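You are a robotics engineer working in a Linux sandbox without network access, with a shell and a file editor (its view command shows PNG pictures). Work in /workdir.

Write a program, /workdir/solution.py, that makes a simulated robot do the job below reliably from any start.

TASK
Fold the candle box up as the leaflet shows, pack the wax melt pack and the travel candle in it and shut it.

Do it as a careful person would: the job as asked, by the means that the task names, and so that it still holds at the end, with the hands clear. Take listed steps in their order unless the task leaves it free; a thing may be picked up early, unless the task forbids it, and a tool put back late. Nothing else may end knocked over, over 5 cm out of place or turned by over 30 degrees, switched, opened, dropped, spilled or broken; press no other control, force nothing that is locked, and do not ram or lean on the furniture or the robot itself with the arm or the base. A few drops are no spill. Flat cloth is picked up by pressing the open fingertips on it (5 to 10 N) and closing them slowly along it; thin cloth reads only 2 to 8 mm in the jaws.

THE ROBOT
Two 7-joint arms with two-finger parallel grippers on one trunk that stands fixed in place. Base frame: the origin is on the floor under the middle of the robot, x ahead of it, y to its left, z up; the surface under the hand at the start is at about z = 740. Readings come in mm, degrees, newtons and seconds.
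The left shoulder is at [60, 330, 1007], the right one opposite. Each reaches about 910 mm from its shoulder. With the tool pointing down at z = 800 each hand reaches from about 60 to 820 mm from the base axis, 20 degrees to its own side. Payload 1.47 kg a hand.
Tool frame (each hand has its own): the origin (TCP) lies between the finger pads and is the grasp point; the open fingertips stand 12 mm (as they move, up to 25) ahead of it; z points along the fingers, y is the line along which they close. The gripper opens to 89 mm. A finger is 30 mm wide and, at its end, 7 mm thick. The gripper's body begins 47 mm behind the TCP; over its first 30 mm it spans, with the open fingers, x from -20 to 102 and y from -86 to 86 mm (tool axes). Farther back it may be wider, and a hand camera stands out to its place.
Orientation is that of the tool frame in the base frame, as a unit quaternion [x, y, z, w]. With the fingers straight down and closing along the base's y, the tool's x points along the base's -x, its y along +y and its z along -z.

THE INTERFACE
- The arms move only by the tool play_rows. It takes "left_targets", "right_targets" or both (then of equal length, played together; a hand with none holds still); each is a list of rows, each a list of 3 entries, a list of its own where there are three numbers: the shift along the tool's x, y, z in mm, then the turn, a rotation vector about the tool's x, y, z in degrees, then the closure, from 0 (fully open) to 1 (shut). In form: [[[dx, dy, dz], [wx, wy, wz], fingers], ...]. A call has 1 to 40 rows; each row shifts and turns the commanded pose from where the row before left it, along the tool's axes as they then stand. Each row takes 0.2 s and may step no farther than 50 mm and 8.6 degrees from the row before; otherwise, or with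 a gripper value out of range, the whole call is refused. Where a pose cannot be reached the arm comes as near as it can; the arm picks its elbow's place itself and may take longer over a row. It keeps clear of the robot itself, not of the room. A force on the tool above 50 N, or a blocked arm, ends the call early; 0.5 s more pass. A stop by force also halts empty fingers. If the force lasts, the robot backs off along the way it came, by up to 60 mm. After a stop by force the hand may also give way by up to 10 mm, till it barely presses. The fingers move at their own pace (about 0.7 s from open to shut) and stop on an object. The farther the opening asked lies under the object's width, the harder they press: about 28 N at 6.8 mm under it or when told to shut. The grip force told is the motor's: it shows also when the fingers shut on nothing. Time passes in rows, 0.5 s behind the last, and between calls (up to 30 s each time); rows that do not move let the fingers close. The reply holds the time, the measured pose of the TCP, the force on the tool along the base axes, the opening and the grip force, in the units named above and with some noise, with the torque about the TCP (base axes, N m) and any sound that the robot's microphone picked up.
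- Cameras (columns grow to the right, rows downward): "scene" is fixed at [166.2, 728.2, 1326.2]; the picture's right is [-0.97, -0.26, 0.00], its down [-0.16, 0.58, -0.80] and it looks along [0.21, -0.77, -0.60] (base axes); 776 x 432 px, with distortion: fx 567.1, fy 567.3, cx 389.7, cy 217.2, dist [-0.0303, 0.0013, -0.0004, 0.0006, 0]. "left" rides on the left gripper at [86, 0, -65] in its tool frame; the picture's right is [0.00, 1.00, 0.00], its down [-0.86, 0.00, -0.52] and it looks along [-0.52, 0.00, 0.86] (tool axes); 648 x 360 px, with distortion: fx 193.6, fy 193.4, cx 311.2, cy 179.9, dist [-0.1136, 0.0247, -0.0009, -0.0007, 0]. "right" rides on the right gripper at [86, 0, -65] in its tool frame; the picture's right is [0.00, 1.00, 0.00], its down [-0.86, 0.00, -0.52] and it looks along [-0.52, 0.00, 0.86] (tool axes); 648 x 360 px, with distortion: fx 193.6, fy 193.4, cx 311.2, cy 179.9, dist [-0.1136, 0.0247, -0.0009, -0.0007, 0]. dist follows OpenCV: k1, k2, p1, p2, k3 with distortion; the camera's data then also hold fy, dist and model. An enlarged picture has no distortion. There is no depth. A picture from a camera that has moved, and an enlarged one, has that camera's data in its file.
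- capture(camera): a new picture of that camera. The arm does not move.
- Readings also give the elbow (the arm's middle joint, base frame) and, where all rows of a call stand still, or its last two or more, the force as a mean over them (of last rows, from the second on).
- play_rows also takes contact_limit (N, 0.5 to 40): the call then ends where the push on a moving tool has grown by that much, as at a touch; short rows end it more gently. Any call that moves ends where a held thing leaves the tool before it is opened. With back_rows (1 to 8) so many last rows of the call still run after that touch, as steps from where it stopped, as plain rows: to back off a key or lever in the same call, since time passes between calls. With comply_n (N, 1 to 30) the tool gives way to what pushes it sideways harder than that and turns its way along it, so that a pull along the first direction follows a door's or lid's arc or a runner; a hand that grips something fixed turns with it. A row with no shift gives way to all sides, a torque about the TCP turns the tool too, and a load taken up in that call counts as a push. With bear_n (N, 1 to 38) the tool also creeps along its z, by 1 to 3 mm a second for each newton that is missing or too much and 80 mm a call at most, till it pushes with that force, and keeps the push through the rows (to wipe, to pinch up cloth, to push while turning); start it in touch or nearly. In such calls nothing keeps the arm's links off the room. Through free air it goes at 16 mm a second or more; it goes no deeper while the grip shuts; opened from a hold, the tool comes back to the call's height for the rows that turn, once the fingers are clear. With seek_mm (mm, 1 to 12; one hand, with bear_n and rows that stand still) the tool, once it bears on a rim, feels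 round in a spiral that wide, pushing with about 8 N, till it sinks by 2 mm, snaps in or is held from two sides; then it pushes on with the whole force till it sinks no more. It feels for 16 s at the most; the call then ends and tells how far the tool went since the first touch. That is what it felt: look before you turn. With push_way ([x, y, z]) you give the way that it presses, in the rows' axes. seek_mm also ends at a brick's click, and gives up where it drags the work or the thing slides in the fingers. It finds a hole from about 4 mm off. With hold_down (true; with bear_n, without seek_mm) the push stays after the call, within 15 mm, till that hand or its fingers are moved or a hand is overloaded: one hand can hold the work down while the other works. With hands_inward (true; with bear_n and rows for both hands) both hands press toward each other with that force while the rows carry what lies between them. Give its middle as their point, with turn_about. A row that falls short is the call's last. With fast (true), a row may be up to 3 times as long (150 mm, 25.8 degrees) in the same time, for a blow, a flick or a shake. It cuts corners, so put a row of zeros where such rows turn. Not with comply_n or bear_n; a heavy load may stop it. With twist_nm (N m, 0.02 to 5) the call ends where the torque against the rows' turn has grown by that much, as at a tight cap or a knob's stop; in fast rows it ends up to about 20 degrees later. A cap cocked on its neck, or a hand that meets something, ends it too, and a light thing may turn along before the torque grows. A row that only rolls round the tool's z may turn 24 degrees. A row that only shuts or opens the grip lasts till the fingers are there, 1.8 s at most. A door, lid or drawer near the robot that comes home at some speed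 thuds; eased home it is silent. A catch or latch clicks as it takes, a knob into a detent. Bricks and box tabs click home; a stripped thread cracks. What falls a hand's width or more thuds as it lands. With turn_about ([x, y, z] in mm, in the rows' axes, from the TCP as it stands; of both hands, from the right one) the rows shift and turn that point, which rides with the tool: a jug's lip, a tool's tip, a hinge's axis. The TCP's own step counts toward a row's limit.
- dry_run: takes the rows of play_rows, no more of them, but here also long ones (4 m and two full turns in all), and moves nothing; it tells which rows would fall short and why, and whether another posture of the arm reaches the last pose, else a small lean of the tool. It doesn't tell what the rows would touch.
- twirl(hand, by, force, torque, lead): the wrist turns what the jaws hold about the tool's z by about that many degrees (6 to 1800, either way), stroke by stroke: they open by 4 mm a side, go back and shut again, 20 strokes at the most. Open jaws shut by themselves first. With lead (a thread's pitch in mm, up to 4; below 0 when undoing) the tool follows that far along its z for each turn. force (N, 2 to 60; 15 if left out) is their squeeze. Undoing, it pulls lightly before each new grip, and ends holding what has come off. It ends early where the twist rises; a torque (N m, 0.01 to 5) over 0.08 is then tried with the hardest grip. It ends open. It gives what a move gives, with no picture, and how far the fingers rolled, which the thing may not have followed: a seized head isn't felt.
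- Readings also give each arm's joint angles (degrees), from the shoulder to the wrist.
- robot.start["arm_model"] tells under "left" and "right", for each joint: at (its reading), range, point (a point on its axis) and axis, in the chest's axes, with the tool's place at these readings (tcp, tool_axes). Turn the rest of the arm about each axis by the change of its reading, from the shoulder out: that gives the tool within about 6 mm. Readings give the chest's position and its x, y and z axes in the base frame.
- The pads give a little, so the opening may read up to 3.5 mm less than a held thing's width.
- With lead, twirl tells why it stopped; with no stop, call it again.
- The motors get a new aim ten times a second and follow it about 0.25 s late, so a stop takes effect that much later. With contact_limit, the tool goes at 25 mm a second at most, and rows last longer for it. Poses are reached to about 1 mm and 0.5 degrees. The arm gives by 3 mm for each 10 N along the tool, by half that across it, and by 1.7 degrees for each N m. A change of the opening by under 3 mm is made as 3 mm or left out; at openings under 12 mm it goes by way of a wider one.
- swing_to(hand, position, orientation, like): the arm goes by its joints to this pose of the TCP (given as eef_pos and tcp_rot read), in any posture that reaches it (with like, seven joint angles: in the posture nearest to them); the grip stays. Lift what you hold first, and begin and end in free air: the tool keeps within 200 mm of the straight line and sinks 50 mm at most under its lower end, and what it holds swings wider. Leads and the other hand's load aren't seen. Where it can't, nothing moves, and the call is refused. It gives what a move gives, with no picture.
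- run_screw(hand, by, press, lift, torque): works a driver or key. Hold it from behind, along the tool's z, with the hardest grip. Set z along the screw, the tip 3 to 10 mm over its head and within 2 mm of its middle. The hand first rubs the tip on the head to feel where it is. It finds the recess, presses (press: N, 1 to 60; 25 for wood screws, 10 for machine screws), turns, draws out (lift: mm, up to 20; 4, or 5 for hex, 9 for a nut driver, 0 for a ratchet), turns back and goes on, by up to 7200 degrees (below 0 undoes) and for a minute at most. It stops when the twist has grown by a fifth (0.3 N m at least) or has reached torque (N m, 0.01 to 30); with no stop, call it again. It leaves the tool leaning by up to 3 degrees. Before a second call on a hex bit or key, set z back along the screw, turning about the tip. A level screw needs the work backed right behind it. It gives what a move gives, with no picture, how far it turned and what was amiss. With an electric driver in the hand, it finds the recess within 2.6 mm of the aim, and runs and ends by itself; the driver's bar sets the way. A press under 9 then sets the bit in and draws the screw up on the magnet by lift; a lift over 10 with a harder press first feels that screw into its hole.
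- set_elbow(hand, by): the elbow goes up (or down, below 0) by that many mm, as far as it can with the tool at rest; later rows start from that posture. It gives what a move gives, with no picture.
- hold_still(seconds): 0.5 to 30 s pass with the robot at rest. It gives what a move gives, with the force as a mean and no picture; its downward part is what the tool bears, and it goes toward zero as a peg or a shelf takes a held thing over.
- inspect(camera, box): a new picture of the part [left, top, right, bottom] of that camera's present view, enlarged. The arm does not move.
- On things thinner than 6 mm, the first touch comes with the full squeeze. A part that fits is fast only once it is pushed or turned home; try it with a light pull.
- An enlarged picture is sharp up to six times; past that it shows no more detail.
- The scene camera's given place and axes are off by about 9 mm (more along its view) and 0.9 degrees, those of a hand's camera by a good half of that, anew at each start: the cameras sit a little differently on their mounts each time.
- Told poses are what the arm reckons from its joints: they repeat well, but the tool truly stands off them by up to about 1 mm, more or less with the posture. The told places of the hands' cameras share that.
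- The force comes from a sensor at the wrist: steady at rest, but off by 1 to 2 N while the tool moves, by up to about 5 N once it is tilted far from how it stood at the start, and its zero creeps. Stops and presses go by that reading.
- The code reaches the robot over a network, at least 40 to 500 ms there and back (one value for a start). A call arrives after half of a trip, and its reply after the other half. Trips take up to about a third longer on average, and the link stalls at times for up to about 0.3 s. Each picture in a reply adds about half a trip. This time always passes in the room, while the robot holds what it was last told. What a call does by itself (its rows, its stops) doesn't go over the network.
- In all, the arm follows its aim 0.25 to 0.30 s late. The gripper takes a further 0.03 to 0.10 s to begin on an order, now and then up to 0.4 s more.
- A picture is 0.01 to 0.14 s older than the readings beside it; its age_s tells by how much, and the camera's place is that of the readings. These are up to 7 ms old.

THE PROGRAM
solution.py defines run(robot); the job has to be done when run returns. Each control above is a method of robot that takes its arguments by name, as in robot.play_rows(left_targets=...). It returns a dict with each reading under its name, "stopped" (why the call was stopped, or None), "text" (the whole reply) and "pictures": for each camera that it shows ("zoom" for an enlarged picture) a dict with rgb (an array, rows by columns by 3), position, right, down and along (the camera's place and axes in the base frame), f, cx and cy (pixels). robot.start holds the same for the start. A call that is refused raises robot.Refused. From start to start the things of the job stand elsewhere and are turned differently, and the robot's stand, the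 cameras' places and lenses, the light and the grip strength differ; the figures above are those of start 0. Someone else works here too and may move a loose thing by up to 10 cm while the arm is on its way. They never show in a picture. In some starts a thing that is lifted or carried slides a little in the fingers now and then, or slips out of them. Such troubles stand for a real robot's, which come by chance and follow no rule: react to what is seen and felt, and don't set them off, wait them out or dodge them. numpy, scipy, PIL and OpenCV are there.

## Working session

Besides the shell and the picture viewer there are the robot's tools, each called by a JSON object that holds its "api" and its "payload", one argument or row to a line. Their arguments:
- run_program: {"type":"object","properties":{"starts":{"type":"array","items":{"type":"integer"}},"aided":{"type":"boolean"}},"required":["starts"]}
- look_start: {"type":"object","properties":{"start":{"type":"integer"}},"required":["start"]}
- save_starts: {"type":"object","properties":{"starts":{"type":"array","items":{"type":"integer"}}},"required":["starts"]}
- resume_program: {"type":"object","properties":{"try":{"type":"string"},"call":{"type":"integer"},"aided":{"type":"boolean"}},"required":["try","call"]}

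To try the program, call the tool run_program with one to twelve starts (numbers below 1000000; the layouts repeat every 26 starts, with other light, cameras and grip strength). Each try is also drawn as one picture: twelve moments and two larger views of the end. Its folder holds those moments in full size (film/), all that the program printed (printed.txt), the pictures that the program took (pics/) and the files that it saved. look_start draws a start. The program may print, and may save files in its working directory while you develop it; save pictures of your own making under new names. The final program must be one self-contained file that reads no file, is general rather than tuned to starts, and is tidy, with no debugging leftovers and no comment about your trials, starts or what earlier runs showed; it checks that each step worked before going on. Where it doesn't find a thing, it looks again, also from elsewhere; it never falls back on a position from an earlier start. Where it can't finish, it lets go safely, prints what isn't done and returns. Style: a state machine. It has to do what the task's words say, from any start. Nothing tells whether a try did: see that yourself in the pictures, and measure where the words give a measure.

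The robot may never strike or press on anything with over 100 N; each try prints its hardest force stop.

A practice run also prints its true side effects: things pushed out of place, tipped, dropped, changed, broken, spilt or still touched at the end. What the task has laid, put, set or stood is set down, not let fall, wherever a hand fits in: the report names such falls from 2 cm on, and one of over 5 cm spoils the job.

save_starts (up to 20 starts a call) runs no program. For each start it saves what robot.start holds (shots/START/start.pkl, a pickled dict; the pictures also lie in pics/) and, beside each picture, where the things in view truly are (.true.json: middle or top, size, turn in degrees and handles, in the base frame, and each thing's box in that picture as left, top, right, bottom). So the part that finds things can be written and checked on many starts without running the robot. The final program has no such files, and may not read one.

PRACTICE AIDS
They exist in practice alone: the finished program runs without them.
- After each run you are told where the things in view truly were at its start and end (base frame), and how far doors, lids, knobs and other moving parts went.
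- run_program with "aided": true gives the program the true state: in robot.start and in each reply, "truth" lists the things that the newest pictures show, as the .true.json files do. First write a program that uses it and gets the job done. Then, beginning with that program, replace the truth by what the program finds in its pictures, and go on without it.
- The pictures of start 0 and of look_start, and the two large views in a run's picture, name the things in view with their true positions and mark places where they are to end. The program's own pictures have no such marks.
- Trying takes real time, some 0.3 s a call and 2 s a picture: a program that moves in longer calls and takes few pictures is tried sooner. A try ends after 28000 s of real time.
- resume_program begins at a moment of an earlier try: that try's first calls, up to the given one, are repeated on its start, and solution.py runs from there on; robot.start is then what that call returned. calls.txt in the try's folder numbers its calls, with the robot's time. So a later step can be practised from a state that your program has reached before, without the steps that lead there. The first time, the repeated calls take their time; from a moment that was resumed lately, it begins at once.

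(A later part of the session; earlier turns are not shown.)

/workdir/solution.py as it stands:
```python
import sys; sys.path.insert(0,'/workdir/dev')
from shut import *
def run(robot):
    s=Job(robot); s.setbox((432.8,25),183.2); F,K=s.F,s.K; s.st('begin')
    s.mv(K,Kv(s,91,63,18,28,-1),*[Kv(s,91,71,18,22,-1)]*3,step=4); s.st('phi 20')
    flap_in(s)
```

View /tmp/v.png

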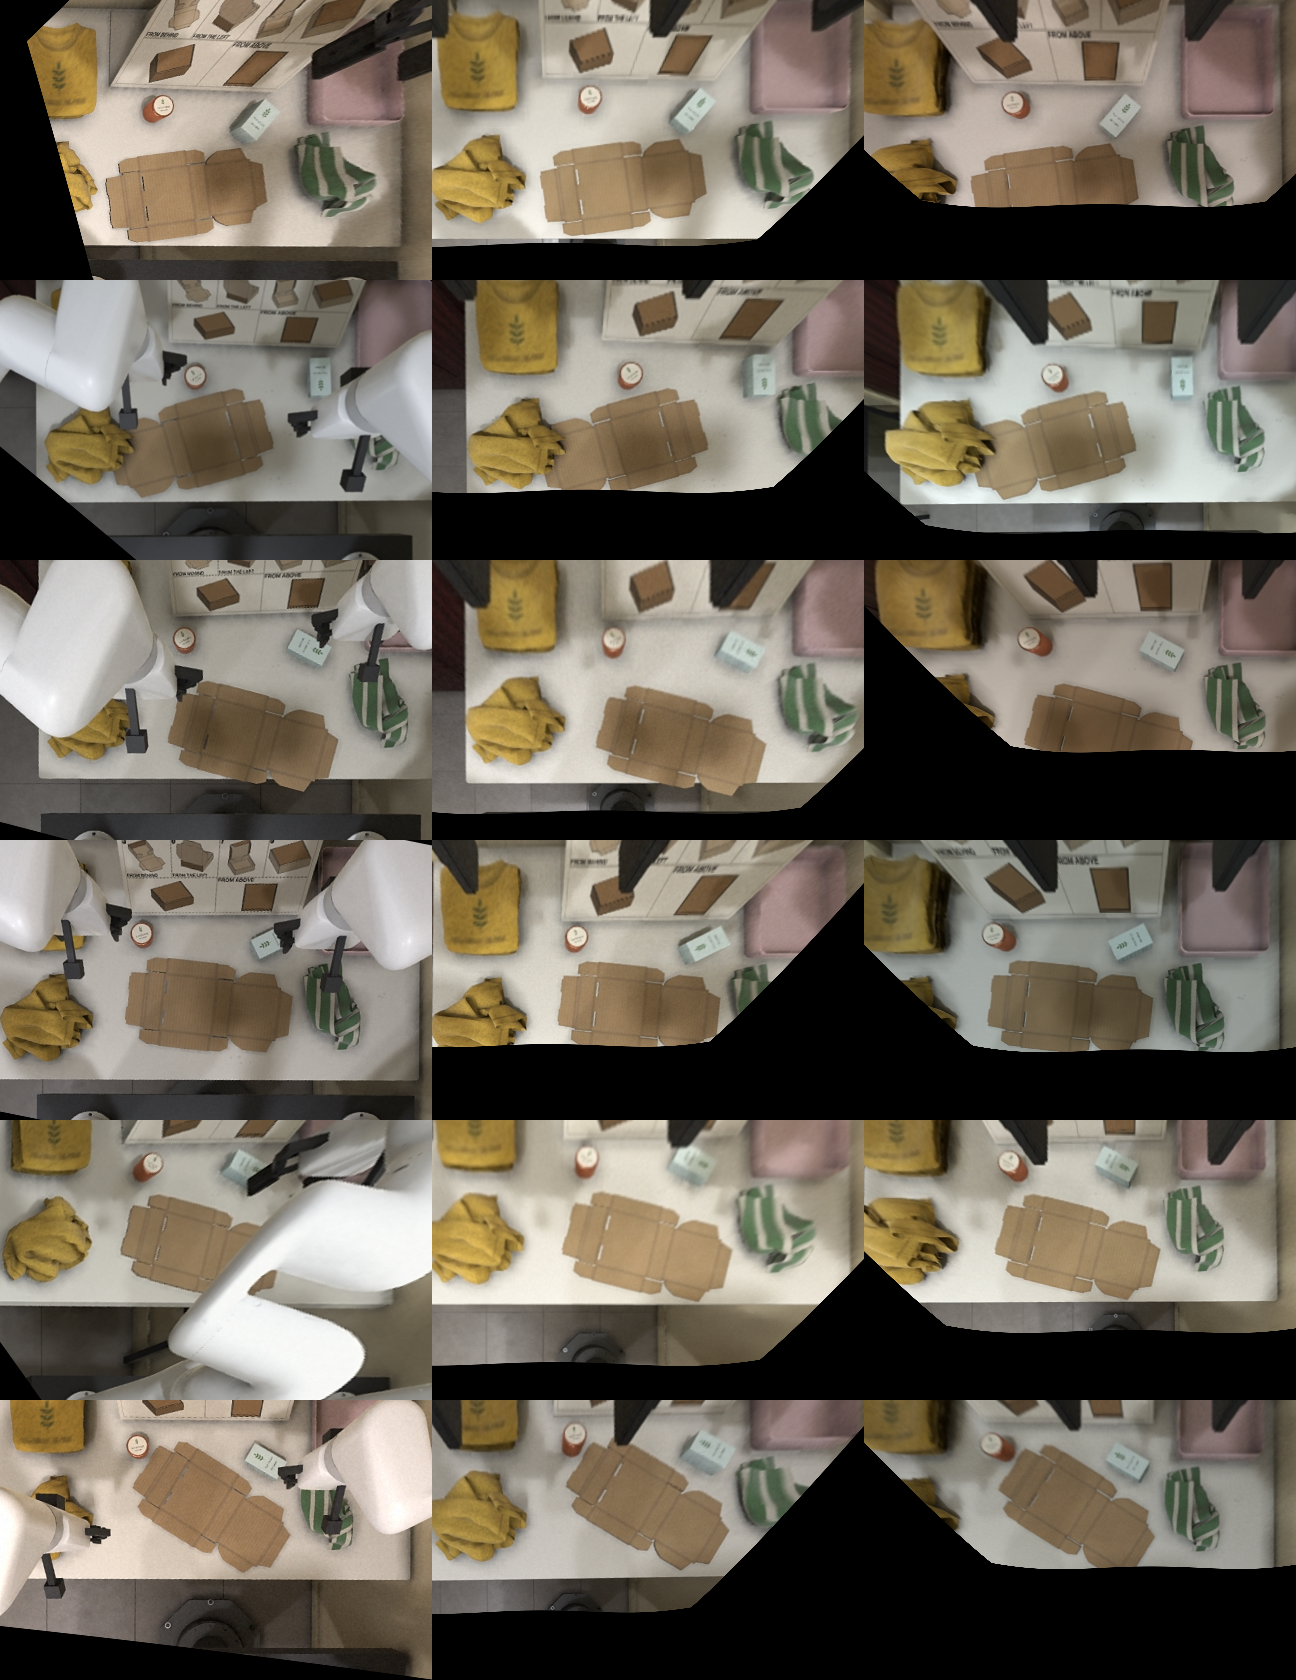

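```bash
cd /workdir; ls; ls dev; wc -l dev/*.py solution.py
```

```text
dev
pics
runs
shots
solution.py
start0
__pycache__
cam.py
core.py
last.sh
lib.py
lid.py
sheet.py
shut.py
trueposes.pkl
   14 dev/cam.py
  186 dev/core.py
  211 dev/lib.py
   42 dev/lid.py
    9 dev/sheet.py
  100 dev/shut.py
    6 solution.py
  568 total
```

```bash
cd /workdir; cat dev/lib.py
```

```text
import numpy as np, cv2, pickle, time
from scipy.spatial.transform import Rotation as Rot
np.set_printoptions(precision=1,suppress=True,linewidth=200)
def rz(d): return Rot.from_euler('z',d,degrees=True).as_matrix()
def rx(d): return Rot.from_euler('x',d,degrees=True).as_matrix()
def ry(d): return Rot.from_euler('y',d,degrees=True).as_matrix()
DOWN=np.diag([-1.,1.,-1.])
def A(*a): return np.array(a,float)
class Bot:
    def __init__(s,robot):
        s.r=robot; s.last=dict(robot.start); s.truth={}; s.note(robot.start)
        s.cmd={h:s.pose(h) for h in('left','right')}
        s.grip={h:float(np.clip(1-s.last[h+'_grip_width']/88.8,0,1)) for h in('left','right')}
        s.n=0
    def note(s,r):
        s.last.update(r)
        for t in r.get('truth',[]) or []: s.truth[t['name']]=t
    def call(s,name,**k):
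        r=getattr(s.r,name)(**k); s.note(r); s.n+=1; return r
    def pose(s,h): return np.array(s.last[h+'_eef_pos'],float),Rot.from_quat(s.last[h+'_tcp_rot']).as_matrix()
    def force(s,h): return np.array(s.last[h+'_contact_force'],float)
    def rows(s,h,way,step,ang):
        pass
    def play(s,ways,step=30.,ang=8.,**k):
        """ways: {hand:[(p,R,g),...]} equal lengths"""
        cur={h:(s.cmd[h][0].copy(),s.cmd[h][1].copy(),s.grip[h]) for h in ways}
        seq={h:[] for h in ways}
        for i in range(len(next(iter(ways.values())))):
            n=1
            for h in ways:
                p,R,g=ways[h][i]
                n=max(n,int(np.ceil(np.linalg.norm(p-cur[h][0])/step-1e-6)),int(np.ceil(np.degrees(Rot.from_matrix(cur[h][1].T@R).magnitude())/ang-1e-6)))
            for h in ways:
                p,R,g=ways[h][i]; p0,R0,g0=cur[h]
                if g is None: g=g0
                w=Rot.from_matrix(R0.T@R).as_rotvec()
                for j in range(1,n+1): seq[h].append((p0+(p-p0)*j/n,R0@Rot.from_rotvec(w*j/n).as_matrix(),g))
                cur[h]=(np.array(p,float),R,g)
        N=len(next(iter(seq.values())))
        for a in range(0,N,40):
            args={}
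            for h in ways:
                p0,R0=s.cmd[h]; rows=[]
                for p,R,g in seq[h][a:a+40]:
                    rows.append([(R0.T@(p-p0)).tolist(),Rot.from_matrix(R0.T@R).as_rotvec(degrees=True).tolist(),float(g)]); p0,R0=p,R
                args[h+'_targets']=rows; s.cmd[h]=(p0,R0); s.grip[h]=g
            r=s.call('play_rows',**args,**k)
            bad='out of reach' in r['text'] or 'short by' in r['text']
            if r['stopped'] or bad or 'bear_n' in k or 'comply_n' in k:
                for h in ways: s.cmd[h]=s.pose(h)
                if r['stopped'] or bad: break
        return r
    def go(s,h,p,R=None,g=None,**k):
        return s.play({h:[(np.array(p,float),s.cmd[h][1] if R is None else R,g)]},**k)
    def ang(s):
        return {k.replace('candle box ',''):v['now'] for k,v in s.truth.items() if 'now' in v}

class Arm:
    """Product-of-exponentials arm from robot.start['arm_model']."""
    def __init__(s,start,h):
        m=start['arm_model'][h]; c=np.array(start['chest position']); Rc=np.array(start['chest axes']).T
        s.at=np.array(m['at']); s.lo,s.hi=np.array(m['range']).T
        s.pt=np.array(m['point'])@Rc.T+c; ax=np.array(m['axis'])@Rc.T; s.ax=ax/np.linalg.norm(ax,axis=1)[:,None]
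        s.p=Rc@np.array(m['tcp'])+c; s.R=Rot.from_matrix(Rc@np.array(m['tool_axes']).T).as_matrix()
        s.K=np.array([[[0,-a[2],a[1]],[a[2],0,-a[0]],[-a[1],a[0],0]] for a in s.ax]); s.K2=s.K@s.K
    def fk(s,q):
        R=np.eye(3); t=np.zeros(3); P=np.empty((7,3)); X=np.empty((7,3)); d=np.radians(q-s.at)
        Rs=np.eye(3)+np.sin(d)[:,None,None]*s.K+(1-np.cos(d))[:,None,None]*s.K2
        for i in range(7):
            P[i]=R@s.pt[i]+t; X[i]=R@s.ax[i]
            t=t+R@(s.pt[i]-Rs[i]@s.pt[i]); R=R@Rs[i]
        return R@s.p+t,R@s.R,P,X
    def jac(s,q):
        p,R,P,X=s.fk(q)
        return p,R,np.vstack([np.cross(X,p-P).T/300.,X.T]),P,X
    def ik(s,p,R,q,n=30):
        q=np.array(q,float)
        for _ in range(n):
            p0,R0,J,P,X=s.jac(q)
            e=np.r_[(p-p0)/300.,Rot.from_matrix(R@R0.T).as_rotvec()]
            if np.abs(e).max()<1e-4: return q,True
            e*=min(1,0.3/np.linalg.norm(e))
            q=q+np.degrees(J.T@np.linalg.solve(J@J.T+1e-4*np.eye(6),e))
        return q,False
def quat(R): return Rot.from_matrix(R).as_quat().tolist()
def frame(z,x):
    z=np.array(z,float); z/=np.linalg.norm(z); x=np.array(x,float); x=x-z*(x@z); x/=np.linalg.norm(x)
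    return np.array([x,np.cross(z,x),z]).T
LOG=open('log.txt','w') if 0 else None
import io,contextlib
_log=[]
def log(*a):
    s=' '.join(str(x) for x in a); _log.append(s); open('log.txt','w').write('\n'.join(_log)+'\n')
TIP=24.5
SHORT={'left side':'LS','right side':'RS','left front ear':'LFE','right front ear':'RFE','left back ear':'LBE','right back ear':'RBE','front wall':'FW','wall top':'WT','inner wall':'IW','back wall':'BW','lid':'LID','left lid wing':'LW','right lid wing':'RW','lid flap':'FL'}
class BoxBot(Bot):
    def setbox(s,o,yaw): s.o=A(o[0],o[1],740.); s.B=rz(yaw); s.yaw=yaw
    def W(s,tip,R,g=None,off=(0,0,TIP)):
        "tip and R in the box frame -> waypoint"
        Rw=s.B@R
        return (s.o+s.B@np.array(tip,float)-Rw@np.array(off,float),Rw,g)
    def tip(s,h,off=(0,0,TIP)):
        p,R=s.pose(h); return s.B.T@(p+R@np.array(off,float)-s.o)
    def mv(s,h,*ws,**k): return s.play({h:list(ws)},**k)
    def st(s,tag='',pic=None):
        if pic: s.call('capture',camera=pic)
        cur={t['name']:t for t in s.last.get('truth',[])}
        a=' '.join('%s=%.0f'%(SHORT[k[11:]],v['now']) for k,v in cur.items() if 'now' in v and abs(v['now'])>=.5)
        bx=cur.get('candle box')
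        bs='box(%s yaw%+.0f tilt%s)'%(s.B.T@(np.array(bx['centre'])-s.o),(bx['yaw']-s.yaw+180)%360-180,bx['tilt']) if bx else ''
        extra=[l for l in s.last['text'].split('\n') if any(w in l for w in('leant','sound','heard','click','short','stopped','itself'))]
        log('#%d t%.0f'%(s.n,s.last['t']),tag,'L',s.tip('left'),s.B.T@s.force('left'),'R',s.tip('right'),s.B.T@s.force('right'),a,bs,'; '.join(extra)[:200])
    def snap(s,name,P=(0,0,20),w=110):
        import cam
        if not hasattr(s,'sc'): s.sc=(s.r.start.get('pictures') or {}).get('scene') or s.call('capture',camera='scene')['pictures']['scene']
        sc=s.sc
        c=cam.proj(sc,s.o+s.B@np.array(P,float))
        r=s.call('inspect',camera='scene',box=[int(c[0]-w),int(c[1]-w*.56),int(c[0]+w),int(c[1]+w*.56)])
def tool(xdir,lean=0,leandir=None):
    "tool pointing down, its x along azimuth xdir; the wrist leant by `lean` degrees toward azimuth leandir"
    R=frame([0,0,-1],[np.cos(np.radians(xdir)),np.sin(np.radians(xdir)),0])
    d=np.radians(xdir if leandir is None else leandir)
    return Rot.from_rotvec(np.radians(lean)*A(-np.sin(d),np.cos(d),0)).as_matrix()@R

WALL=-490.
def qcost(a,h,q):
    p,R,P,X=a.fk(q)
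    m=np.minimum(q-a.lo,a.hi-q)
    c=(np.maximum(0,30-m)**2).sum()/100+1e3*(m.min()<3)
    c+=max(0,1270-P[3,2])**2/3000
    c+=max(0,25-abs(q[5]))**2/100
    if h=='right': c+=max(0,WALL+20-((P[3]-85*X[3])[1]-55))**2/50
    return c
def postures(a,p,R,h):
    "IK solutions round the elbow's circle"
    out=[]; sg=1 if h=='right' else -1
    az=np.degrees(np.arctan2(p[1]-a.pt[0,1],p[0]-a.pt[0,0]))*sg
    for d in (-60,-30,0,30,60):
        for j7 in (-120,0,120):
          for j5 in (-60,0,60):
            q,ok=a.ik(p,R,A(az+d,10,-d,110,j5,60,j7))
            q=(q+180)%360-180
            if ok and (q>a.lo).all() and (q<a.hi).all() and not any(np.abs(q-o).max()<8 for o in out): out.append(q)
    return out
def follow(a,q,ws):
    qs=[q]
    for p,R,*_ in ws:
        p0,R0,_,_=a.fk(q); w=Rot.from_matrix(R0.T@R).as_rotvec()
        n=int(max(np.linalg.norm(p-p0)/30,np.linalg.norm(w)/.14))+1
        for j in range(1,n+1):
            q,ok=a.ik(p0+(p-p0)*j/n,R0@Rot.from_rotvec(w*j/n).as_matrix(),q); qs.append(q)
    return qs
def swing(s,h,w,then=()):
    if not hasattr(s,'arm'): s.arm={k:Arm(s.r.start if 'arm_model' in s.r.start else pickle.load(open('/workdir/shots/8/start.pkl','rb')),k) for k in('left','right')}
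    a=s.arm[h]; q0=A(*s.last[h+'_joint angles'])
    best=min(((max(qcost(a,h,x) for x in follow(a,q,then))+np.abs(q-q0).sum()/300,tuple(q)) for q in postures(a,w[0],w[1],h)))
    r=s.call('swing_to',hand=h,position=w[0].tolist(),orientation=quat(w[1]),like=list(best[1]))
    s.cmd[h]=(w[0],w[1])
    log('swing',h,'cost %.1f'%best[0],A(*best[1]),A(*r[h+'_joint angles']),s.pose(h)[0]-w[0],r['stopped'])
    if w[2] is not None and w[2]!=s.grip[h]: s.mv(h,w)
BoxBot.swing=swing
def tipz(w): return -29.8+np.sqrt(55**2-(w/2-8.9)**2)
def G(w): return float(np.clip(1-w/88.8,0,1))
def sind(a): return np.sin(np.radians(a))
def cosd(a): return np.cos(np.radians(a))
def moment(b,h,off,hx=69.,hz=1.3):
    t=b.tip(h,off); F=b.B.T@b.force(h); return F[0]*(t[2]-hz)-F[2]*(t[0]-hx)
def bx(b): return b.B.T@(A(*b.truth['candle box']['centre'])-b.o)

UP=A(0,0,1)
def hinge_pose(b,H,d,lam,u,v,w,cam,n=UP,g=None):
    """Jaws across a hinge at H (box frame), flat panel along d; lean lam from n toward d; tips u from the hinge, mid-plane v off it."""
    d=A(*d); eu=sind(lam)*d+cosd(lam)*n; ev=cosd(lam)*d-sind(lam)*n
    R=frame(-eu,cam)
    return b.W(A(*H)+u*eu+v*ev,R,G(w) if g is None else g,(0,0,tipz(max(w,2.6))))
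def torque(b,h,P):
    "moment about the box-frame point P, N mm, box axes"
    p,_=b.pose(h); F=b.force(h); T=A(*b.last[h+'_ft_torque'])*1000
    return b.B.T@(T+np.cross(p-(b.o+b.B@A(*P)),F))
def truebox(b):
    b.call('capture',camera='scene'); t=b.truth['candle box']; b.setbox(t['centre'],t['yaw'])
def drag(b,h,o,yaw,R0,at=(0,0),f=8):
    off=(0,0,12)
    b.mv(h,b.W([*at,14],R0,0,off)); b.mv(h,b.W([*at,0],R0,0,off),contact_limit=3,step=2)
    z=b.tip(h,off)[2]; b.cmd[h]=b.pose(h); still=(*b.cmd[h],0)
    b.setbox(o,yaw); end=b.W([*at,z],R0,0,off)
    b.mv(h,*[still]*6,end,end,end,bear_n=f,step=8,ang=2); b.st('dragged')
    b.mv(h,b.W([*at,60],R0,0,off))

def drag(b,h,o,yaw,R0,at=(0,0),depth=3.):
    off=(0,0,12)
    b.mv(h,b.W([*at,20],R0,0,off)); b.mv(h,b.W([*at,2.6-depth],R0,0,off),step=4); b.st('pressed')
    b.setbox(o,yaw); end=b.W([*at,2.6-depth],R0,0,off)
    b.mv(h,end,end,step=8,ang=2); b.st('dragged')
    b.mv(h,b.W([*at,20],R0,0,off),step=8); b.st('up')

def pad(b,C,d,al,w,cam,s=0.,n=UP):
    """Inner pad of the outer finger as a ramp leant al toward d; the pad point s from the tip is at C."""
    d=A(*d); eu=sind(al)*d+cosd(al)*n; ev=cosd(al)*d-sind(al)*n
    return b.W(A(*C)-s*eu-ev*w/2,frame(-eu,cam),G(w),(0,0,tipz(w)))
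def hold(b,h,P,R,f):
    b.mv(h,b.W([*P,25],R,1),b.W([*P,6],R,1)); b.mv(h,b.W([*P,0],R,1),contact_limit=2,step=2)
    b.mv(h,*[(*b.cmd[h],1)]*4,bear_n=f,hold_down=True,push_way=((b.B@R).T@A(0,0,-1)).tolist()); b.st('hold')

def sidepath(b,H,d,th,w,cam,s=14.,L=39.5,a0=35.,a1=0.):
    d=A(*d); e=cosd(th)*d+sind(th)*UP; out=sind(th)*d-cosd(th)*UP
    al=np.interp(th,[90-a0,100],[a0,a1]); E=A(*H)+L*e+1.3*out
    if th<90-a0:
        s=min(s,(E[2]-.8-6.5*sind(al))/cosd(al))
        return pad(b,E,d,al,w,cam,s)
    return pad(b,E-s*e,d,al,w,cam,0)
```

```bash
cd /workdir; cat dev/core.py
```

```text
from lib import *
import lib
X_,Y_=A(1,0,0),A(0,1,0)
def az(a): return A(cosd(a),sind(a),0)
def flap(phi,rho,r,out=0.,share=.6):
    e=lambda a: A(0,-cosd(a),sind(a))
    return A(0,-64,1.3)+39*e(phi)+7*e(phi+share*rho)+r*e(phi+rho)+out*e(phi+rho-90)
class Job(BoxBot):
    def __init__(s,robot,m=1):
        BoxBot.__init__(s,robot); s.m=m; s.F,s.K=('left','right') if m>0 else ('right','left')
        st=robot.start if 'arm_model' in robot.start else pickle.load(open('/workdir/shots/8/start.pkl','rb'))
        s.arm={k:Arm(st,k) for k in('left','right')}; s.all={}
    def note(s,r):
        BoxBot.note(s,r)
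    def setbox(s,o,yaw): s.o=A(o[0],o[1],740.); s.yaw=yaw; s.B=rz(yaw)@np.diag([s.m,1,1.])
    def W(s,tip,R,g=None,off=(0,0,TIP)):
        Rb=np.array(R,float)
        return (s.o+s.B@(np.array(tip,float)-Rb@np.array(off,float)),s.B@Rb@np.diag([1,s.m,1.]),g)
    def at(s,P,R,w,d=None,back=0.):
        "fingertips' middle (or the pad's tip of the finger toward d) at P"
        y=0 if d is None else np.sign(R[:,1]@d)*w/2
        return s.W(P,R,G(w),(0,y,tipz(w)-back))
    def Rb(s,h): return s.B.T@s.cmd[h][1]@np.diag([1,s.m,1.])
    def Fb(s,h): return s.B.T@s.force(h)
    def locate(s):
        s.call('capture',camera='scene'); t={x['name']:x for x in s.last['truth']}
        c=t['candle box']; yaw=c['yaw']; o=A(*c['centre'][:2])
        L={'left side':(-69,0),'right side':(69,0),'front wall':(0,-64),'back wall':(0,64)}
        for k,p in (('lid',(0,103)),('lid flap',(0,221))):
            if all(abs(t.get('candle box '+j,{'now':9})['now'])<4 for j in('back wall','lid')): L[k]=p
        P=[(0,0)];Q=[o]
        for k,p in L.items():
            if 'candle box '+k in t: P.append(p);Q.append(t['candle box '+k]['pivot'][:2])
        P=np.array(P,float);Q=np.array(Q,float)
        if len(P)>=4:
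            H=(P-P.mean(0)).T@(Q-Q.mean(0)); yaw=np.degrees(np.arctan2(H[0,1]-H[1,0],H[0,0]+H[1,1]))
            o=Q.mean(0)-rz(yaw)[:2,:2]@P.mean(0)
        s.setbox(o,yaw%360); log('locate',s.o[:2],'%.1f'%s.yaw,len(P))
    def up(s,h,dz):
        p,R=s.cmd[h]; s.mv(h,(p+A(0,0,dz),R,s.grip[h]))
    def rise(s,h,z):
        p,R=s.cmd[h]; w=(A(p[0],p[1],max(p[2],740+z)),R,s.grip[h]); r=s.mv(h,w,w,w)
        e=s.pose(h)[0]-w[0]
        if np.linalg.norm(e)>2:
            log('resync',h,e,r['stopped'] and r['stopped'][:70]); 
            if r['stopped']: s.mv(h,*[(*s.cmd[h],s.grip[h])]*2)
            s.cmd[h]=(s.pose(h)[0],s.cmd[h][1]); s.mv(h,w)
    def hold(s,h,P,R,f,w=0,z=2.6):
        s.mv(h,s.at([*P,z+55],R,w),s.at([*P,z+15],R,w)); s.mv(h,s.at([*P,z+4],R,w),step=8)
        s.mv(h,*[(*s.cmd[h],s.grip[h])]*10,bear_n=f,hold_down=True,push_way=(s.cmd[h][1].T@A(0,0,-1)).tolist()); s.st('hold')
    def lift_edge(s,h,H,d,L,top,cam,N=8.,w=80,al=2.6,press=20):
        "friction-lift the edge that lies L along d from H"
        R=tool(cam,al,np.degrees(np.arctan2(d[1],d[0]))); P=lambda r,z: s.at(H*A(1,1,0)+r*d+z*UP,R,w,d)
        s.mv(h,P(L+7,40),P(L+7,10),P(L+7,4),P(L+7,4),P(L+7,4)); f0=s.Fb(h); z=-1.
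        for i in range(4):
            s.mv(h,*[P(L+7,z)]*4,step=3); f=(s.Fb(h)-f0)[2]
            if 1.5<f<6: break
            z-=np.clip((3.5-f)*.3,-2,2)
        z0=z+.3*f; r=L-5.5
        for i in range(4):
            s.mv(h,*[P(r,z)]*3,step=3); f=(s.Fb(h)-f0)@d
            if abs(f-N)<1.2: break
            r-=np.clip((N-f)/1.3,-3,5)
        s.st('edge z0=%.1f r=%.1f f=%.1f'%(z0,L-r,f))
        C=lambda t: P(r*cosd(t),z0+r*sind(t))
        s.mv(h,*[P(r,z0-.33*press)]*5,step=3); s.st('pressed %s'%s.where(h,w,d))
        s.mv(h,C(0),C(1),C(2),step=2)
        for a,b in((2,12),(12,20),(20,top)):
            s.mv(h,*[C(t) for t in np.linspace(a,b,7)[1:]]); e=A(39,7,38)@sind(np.cumsum([s.now(k) for k in('FW','WT','IW')]))
            s.st('lifted %g %.1f'%(b,e-s.where(h,w,d)[2]))
            if s.Fb(h)@d<1 and b<top: break
        return C,P
    def precrease_near(s):
        F,K=s.F,s.K; RF=tool(-90); s.locate()
        s.swing(F,s.at([91,-30,200],RF,0),[s.at([91,-30,0],RF,0)])
        RK=tool(90,4,180); s.swing(K,s.at([-116,25,150],RK,60,-X_),[s.at([-116,25,0],RK,60,-X_)])
        s.hold(F,(91,-20),RF,15); s.locate()
        C,P=s.lift_edge(K,A(69,25,0),-X_,177.5,45,90)
        s.call('hold_still',seconds=3)
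        s.mv(K,*[C(t) for t in np.arange(42,8,-3)],P(195,35),P(195,90)); s.rise(F,90); s.st('precreased')
    def ramp(s,h,H,d,L,peak,cam,back,al=30,w=22,grip=11,wait=10):
        R=tool(cam,al,np.degrees(np.arctan2(d[1],d[0]))); eu=sind(al)*d+cosd(al)*UP
        def P(th):
            e=cosd(th)*d+sind(th)*UP; E=H+L*e+1.3*(sind(th)*d-cosd(th)*UP)
            if th<90-al: return s.at(E-eu*min(grip,(E[2]-1-6.5*sind(al))/cosd(al)),R,w,d)
            return s.at(E-grip*e,R,w,d)
        start=H*A(1,1,0)+(L+7)*d; z=1+6.5*sind(al)
        s.mv(h,s.at(start+55*UP,R,w,d),s.at(start+15*UP,R,w,d)); s.mv(h,s.at(start+z*UP,R,w,d),step=6)
        s.mv(h,*[P(t) for t in np.linspace(12,peak,28)],step=4); s.st('peak')
        s.call('hold_still',seconds=wait); s.st('held')
        s.mv(h,*[P(t) for t in np.linspace(peak,back,10)]); p=s.cmd[h][0]
        s.mv(h,(p+s.B@eu*25,s.cmd[h][1],s.grip[h])); s.rise(h,100); s.st('folded')
    def fold_side(s,sg):
        h,o=(s.F,s.K) if sg>0 else (s.K,s.F); out=90-90*sg
        s.mv(h,s.at([sg*125,-sg*10,100],tool(-90*sg,30,out),22))
        R=tool(90*sg,15,out+180); s.mv(o,s.at([-sg*32,sg*5,100],R,0))
        s.hold(o,(-sg*32,sg*5),R,30); s.locate()
        s.ramp(h,A(sg*69,-sg*5,1.3),sg*X_,39.5,133,-90*sg,62)
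        s.rise(o,100); s.st('side done')
    def precrease_far(s,goal):
        F,K=s.F,s.K; s.locate()
        s.mv(K,s.at([-120,60,130],tool(90,15,180),0))
        def P(u,w,tau=0):
            T=ry(-tau); H=A(-69,0,1.3)
            return s.at(H+T@(A(69,-10,1.3)+u*A(sind(14),0,cosd(14))-H),T@tool(-90,14,0),w)
        s.mv(F,P(80,30),P(45,30)); s.mv(F,P(17,30),step=10); s.mv(F,P(17,0),P(17,0)); s.st('pinched %.1f'%s.last[F+'_grip_width'])
        s.setbox(goal[:2],goal[2]); s.mv(F,P(17,0),step=8,ang=2); s.st('slid')
        s.hold(K,(-92,25),tool(90,30,180),15)
        s.mv(F,*[P(17,0,t) for t in np.arange(2,41,2)]); s.st('lifted'); s.call('hold_still',seconds=3)
        s.mv(F,*[P(17,0,t) for t in np.arange(38,9,-4)]); s.rise(K,100); s.mv(F,P(17,0,5),P(17,0,0),P(17,0,0)); s.mv(F,P(17,30),P(17,30)); s.mv(F,P(90,30)); s.st('precreased')
    def ears(s,ty):
        h,o=(s.F,s.K) if ty<0 else (s.K,s.F)
        R=tool(-90*ty,10,-90*ty); s.mv(o,s.at([0,-ty*128,110],R,70)); s.mv(h,s.at([60,ty*95,110],tool(90*ty),30))
        s.hold(o,(0,-ty*128),R,20,70); s.locate()
        for sg in (1,-1):
            n=A(sg*sind(12),0,cosd(12)); inw=A(-sg*cosd(12),0,sind(12))
            def E(a,w,u=19):
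                e=cosd(a)*ty*Y_+sind(a)*inw
                return s.at(A(sg*69,ty*60.7,1.3)+u*n+32*e,frame(-n,sg*e),w)
            s.mv(h,E(0,30,90),E(0,30,48)); s.mv(h,E(0,30),step=10); s.mv(h,E(0,0)); s.st('pinch %.1f'%s.last[h+'_grip_width'])
            s.mv(h,*[E(a,0) for a in np.linspace(0,142,22)]); s.st('peak'); s.call('hold_still',seconds=5)
            s.mv(h,*[E(a,0) for a in np.linspace(142,80,10)],*[E(80,24)]*3,E(80,24,90)); s.st('ear')
        s.rise(o,110); s.st('ears done')
    def front_up(s):
        F,K=s.F,s.K
        RF=tool(180,20,-90); s.mv(F,s.at([0,-120,110],RF,0))
        def P(u,w,tau=0):
            T=rx(tau); H=A(0,-64,1.3); n=A(sind(12),0,cosd(12))
            return s.at(H+T@(A(69,20,1.3)+u*n-H),T@ry(12)@tool(90,18,90),w)
        s.mv(K,P(90,26)); s.hold(F,(0,-100),RF,18); s.locate()
        s.mv(K,P(48,26)); s.mv(K,P(19,26),step=10); s.mv(K,P(19,0)); s.st('pinched %.1f'%s.last[K+'_grip_width'])
        s.mv(K,*[P(19,0,t) for t in np.arange(3,31,3)],*[P(19,0,30)]*4); s.st('lifted')
        s.mv(K,*[P(19,0,t) for t in np.arange(27,9,-3)]); s.rise(F,70); s.mv(K,P(19,0,5),P(19,0),P(19,0)); s.mv(K,P(19,26)); s.mv(K,P(90,26)); s.st('precreased')
        R=tool(90,28,90); s.mv(F,s.at([0,-140,90],tool(-90,12,-90),0)); s.mv(K,s.at([0,38,110],R,0))
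        s.hold(K,(0,36),R,28); s.locate()
    def grab(s,h,y,lean,cam):
        "pinch the near wall upright"
        R=tool(cam,lean,cam); z=5+15*sind(lean)
        P=lambda dz,w,x=69: s.at(A(x,y,z+dz),R,w)
        s.mv(h,P(100,30,74)); s.mv(h,P(45,30,74)); s.mv(h,P(0,30,73),step=12); s.mv(h,P(0,0,69),P(0,0),P(0,0)); s.st('grabbed %.1f'%s.last[h+'_grip_width'])
        return P
    def front(s,x0=-33):
        F,K=s.F,s.K
        T=lambda y,z,al,dy=6.5,back=0,x=x0: s.W(A(x,y,z),tool(180,al,-90),1,(0,dy,TIP-back))
        s.mv(F,T(-170,90,30,x=20))
        P=s.grab(K,12,18,90); s.locate()
        s.mv(K,P(58,0),step=15); s.st('lifted')
        def Q(th,dy=0):
            e=lambda a: A(-cosd(a),sind(a))
            p=A(-64+dy,1.3)+87.3*e(th)+1.3*e(th-90)-15*e(max(th,60)); return T(*p,np.interp(th,[60,90],[30,15]),13,8.5,np.interp(th,[45,85],[20,x0]))
        s.mv(F,T(-170,30,30,x=20)); s.mv(F,Q(22,-28),Q(22,-7),step=8); s.st('under')
        s.play({K:[P(40,0),P(20,0),P(0,0),P(-7,0),P(-7,0)],F:[Q(22,-6),Q(22,-3),Q(22,1),Q(22,1),Q(22,1)]},step=8); s.st('lowered')
        s.mv(F,*[Q(t,1) for t in np.linspace(22,90,18)[1:]]); s.st('th90')
        if s.now('FW')<50: return
        def C(th,r,al,dy,back=0):
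            e=lambda a: A(-cosd(a),sind(a))
            p=A(-63,40.3)+7*e(min(th,140))+r*e(th)+1.3*e(th-90); return T(*p,al,dy,back)
        s.mv(F,*[C(t,27,np.interp(t,[110,170],[15,0]),6.5) for t in range(110,181,10)],step=3); s.st('flat')
        s.mv(F,C(184,22,0,-6.5),step=3); s.st('shift')
        for th,r,low in ((195,24,1),(210,27,1),(225,31,1),(233,35,1),(245,25,0),(258,25,0),(270,25,0),(282,26,0)):
            s.mv(F,*[C(th,r,0,-6.5) if low else C(th,r,0,-13,8.5)]*3,step=3); s.st('th%d %s'%(th,s.where(F,0)))
        s.mv(F,*[T(-63,-2,0,-13)]*4,step=3); s.st('stand %s'%s.where(F,0))
        s.mv(K,*[P(0,26)]*3); s.st('let go'); s.mv(K,P(70,26))
        R=tool(90,33,0); Z=lambda z: s.at(A(54,-60.5,z),R,0)
        s.mv(K,Z(75),Z(55)); s.st('above %s'%s.where(K,0))
        for z in (47,44,41,38):
            s.mv(K,*[Z(z)]*3,step=3); s.st('press %d'%z)
        s.mv(K,Z(90),step=10); s.st('off')
        s.mv(F,T(-52,6,0,-13),step=4); s.st('free'); s.rise(F,120); s.st('rolled'); s.snap('a',(0,-50,30),70)
    def st(s,tag='',h=None):
        cur={t['name']:t for t in s.last.get('truth',[])}; out=[]
        for k,v in cur.items():
            if 'now' in v:
                k=SHORT[k[11:]]
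                if abs(v['now']-s.all.get(k,0))>=1.5: out.append('%s=%.0f'%(k,v['now'])); s.all[k]=v['now']
        bx=cur.get('candle box'); bs=''
        if bx:
            v=np.r_[s.B.T@(np.array(bx['centre'])-s.o)-A(0,0,1.3),(bx['yaw']-s.yaw+180)%360-180,bx['tilt']]
            if np.abs(v).max()>1.6: bs='box%s'%v.round().astype(int)
        extra=[l[:110] for l in s.last['text'].split('\n') if any(w in l for w in('leant','sound','heard','click','short','stopped','itself'))]
        fs=' '.join('%s%s'%('F' if k==s.F else 'K',s.Fb(k)) for k in(s.F,s.K) if np.linalg.norm(s.Fb(k))>1)
        log('#%d'%s.n,tag,fs,' '.join(out),bs,'; '.join(extra))
    def now(s,k): return s.truth['candle box '+[a for a,b in SHORT.items() if b==k][0]]['now']
    def where(s,h,w,d=None):
        p,R=s.pose(h); Rb=s.B.T@R@np.diag([1,s.m,1.]); y=0 if d is None else np.sign(Rb[:,1]@d)*w/2
        return s.B.T@(p-s.o)+Rb@A(0,y,tipz(w))
```

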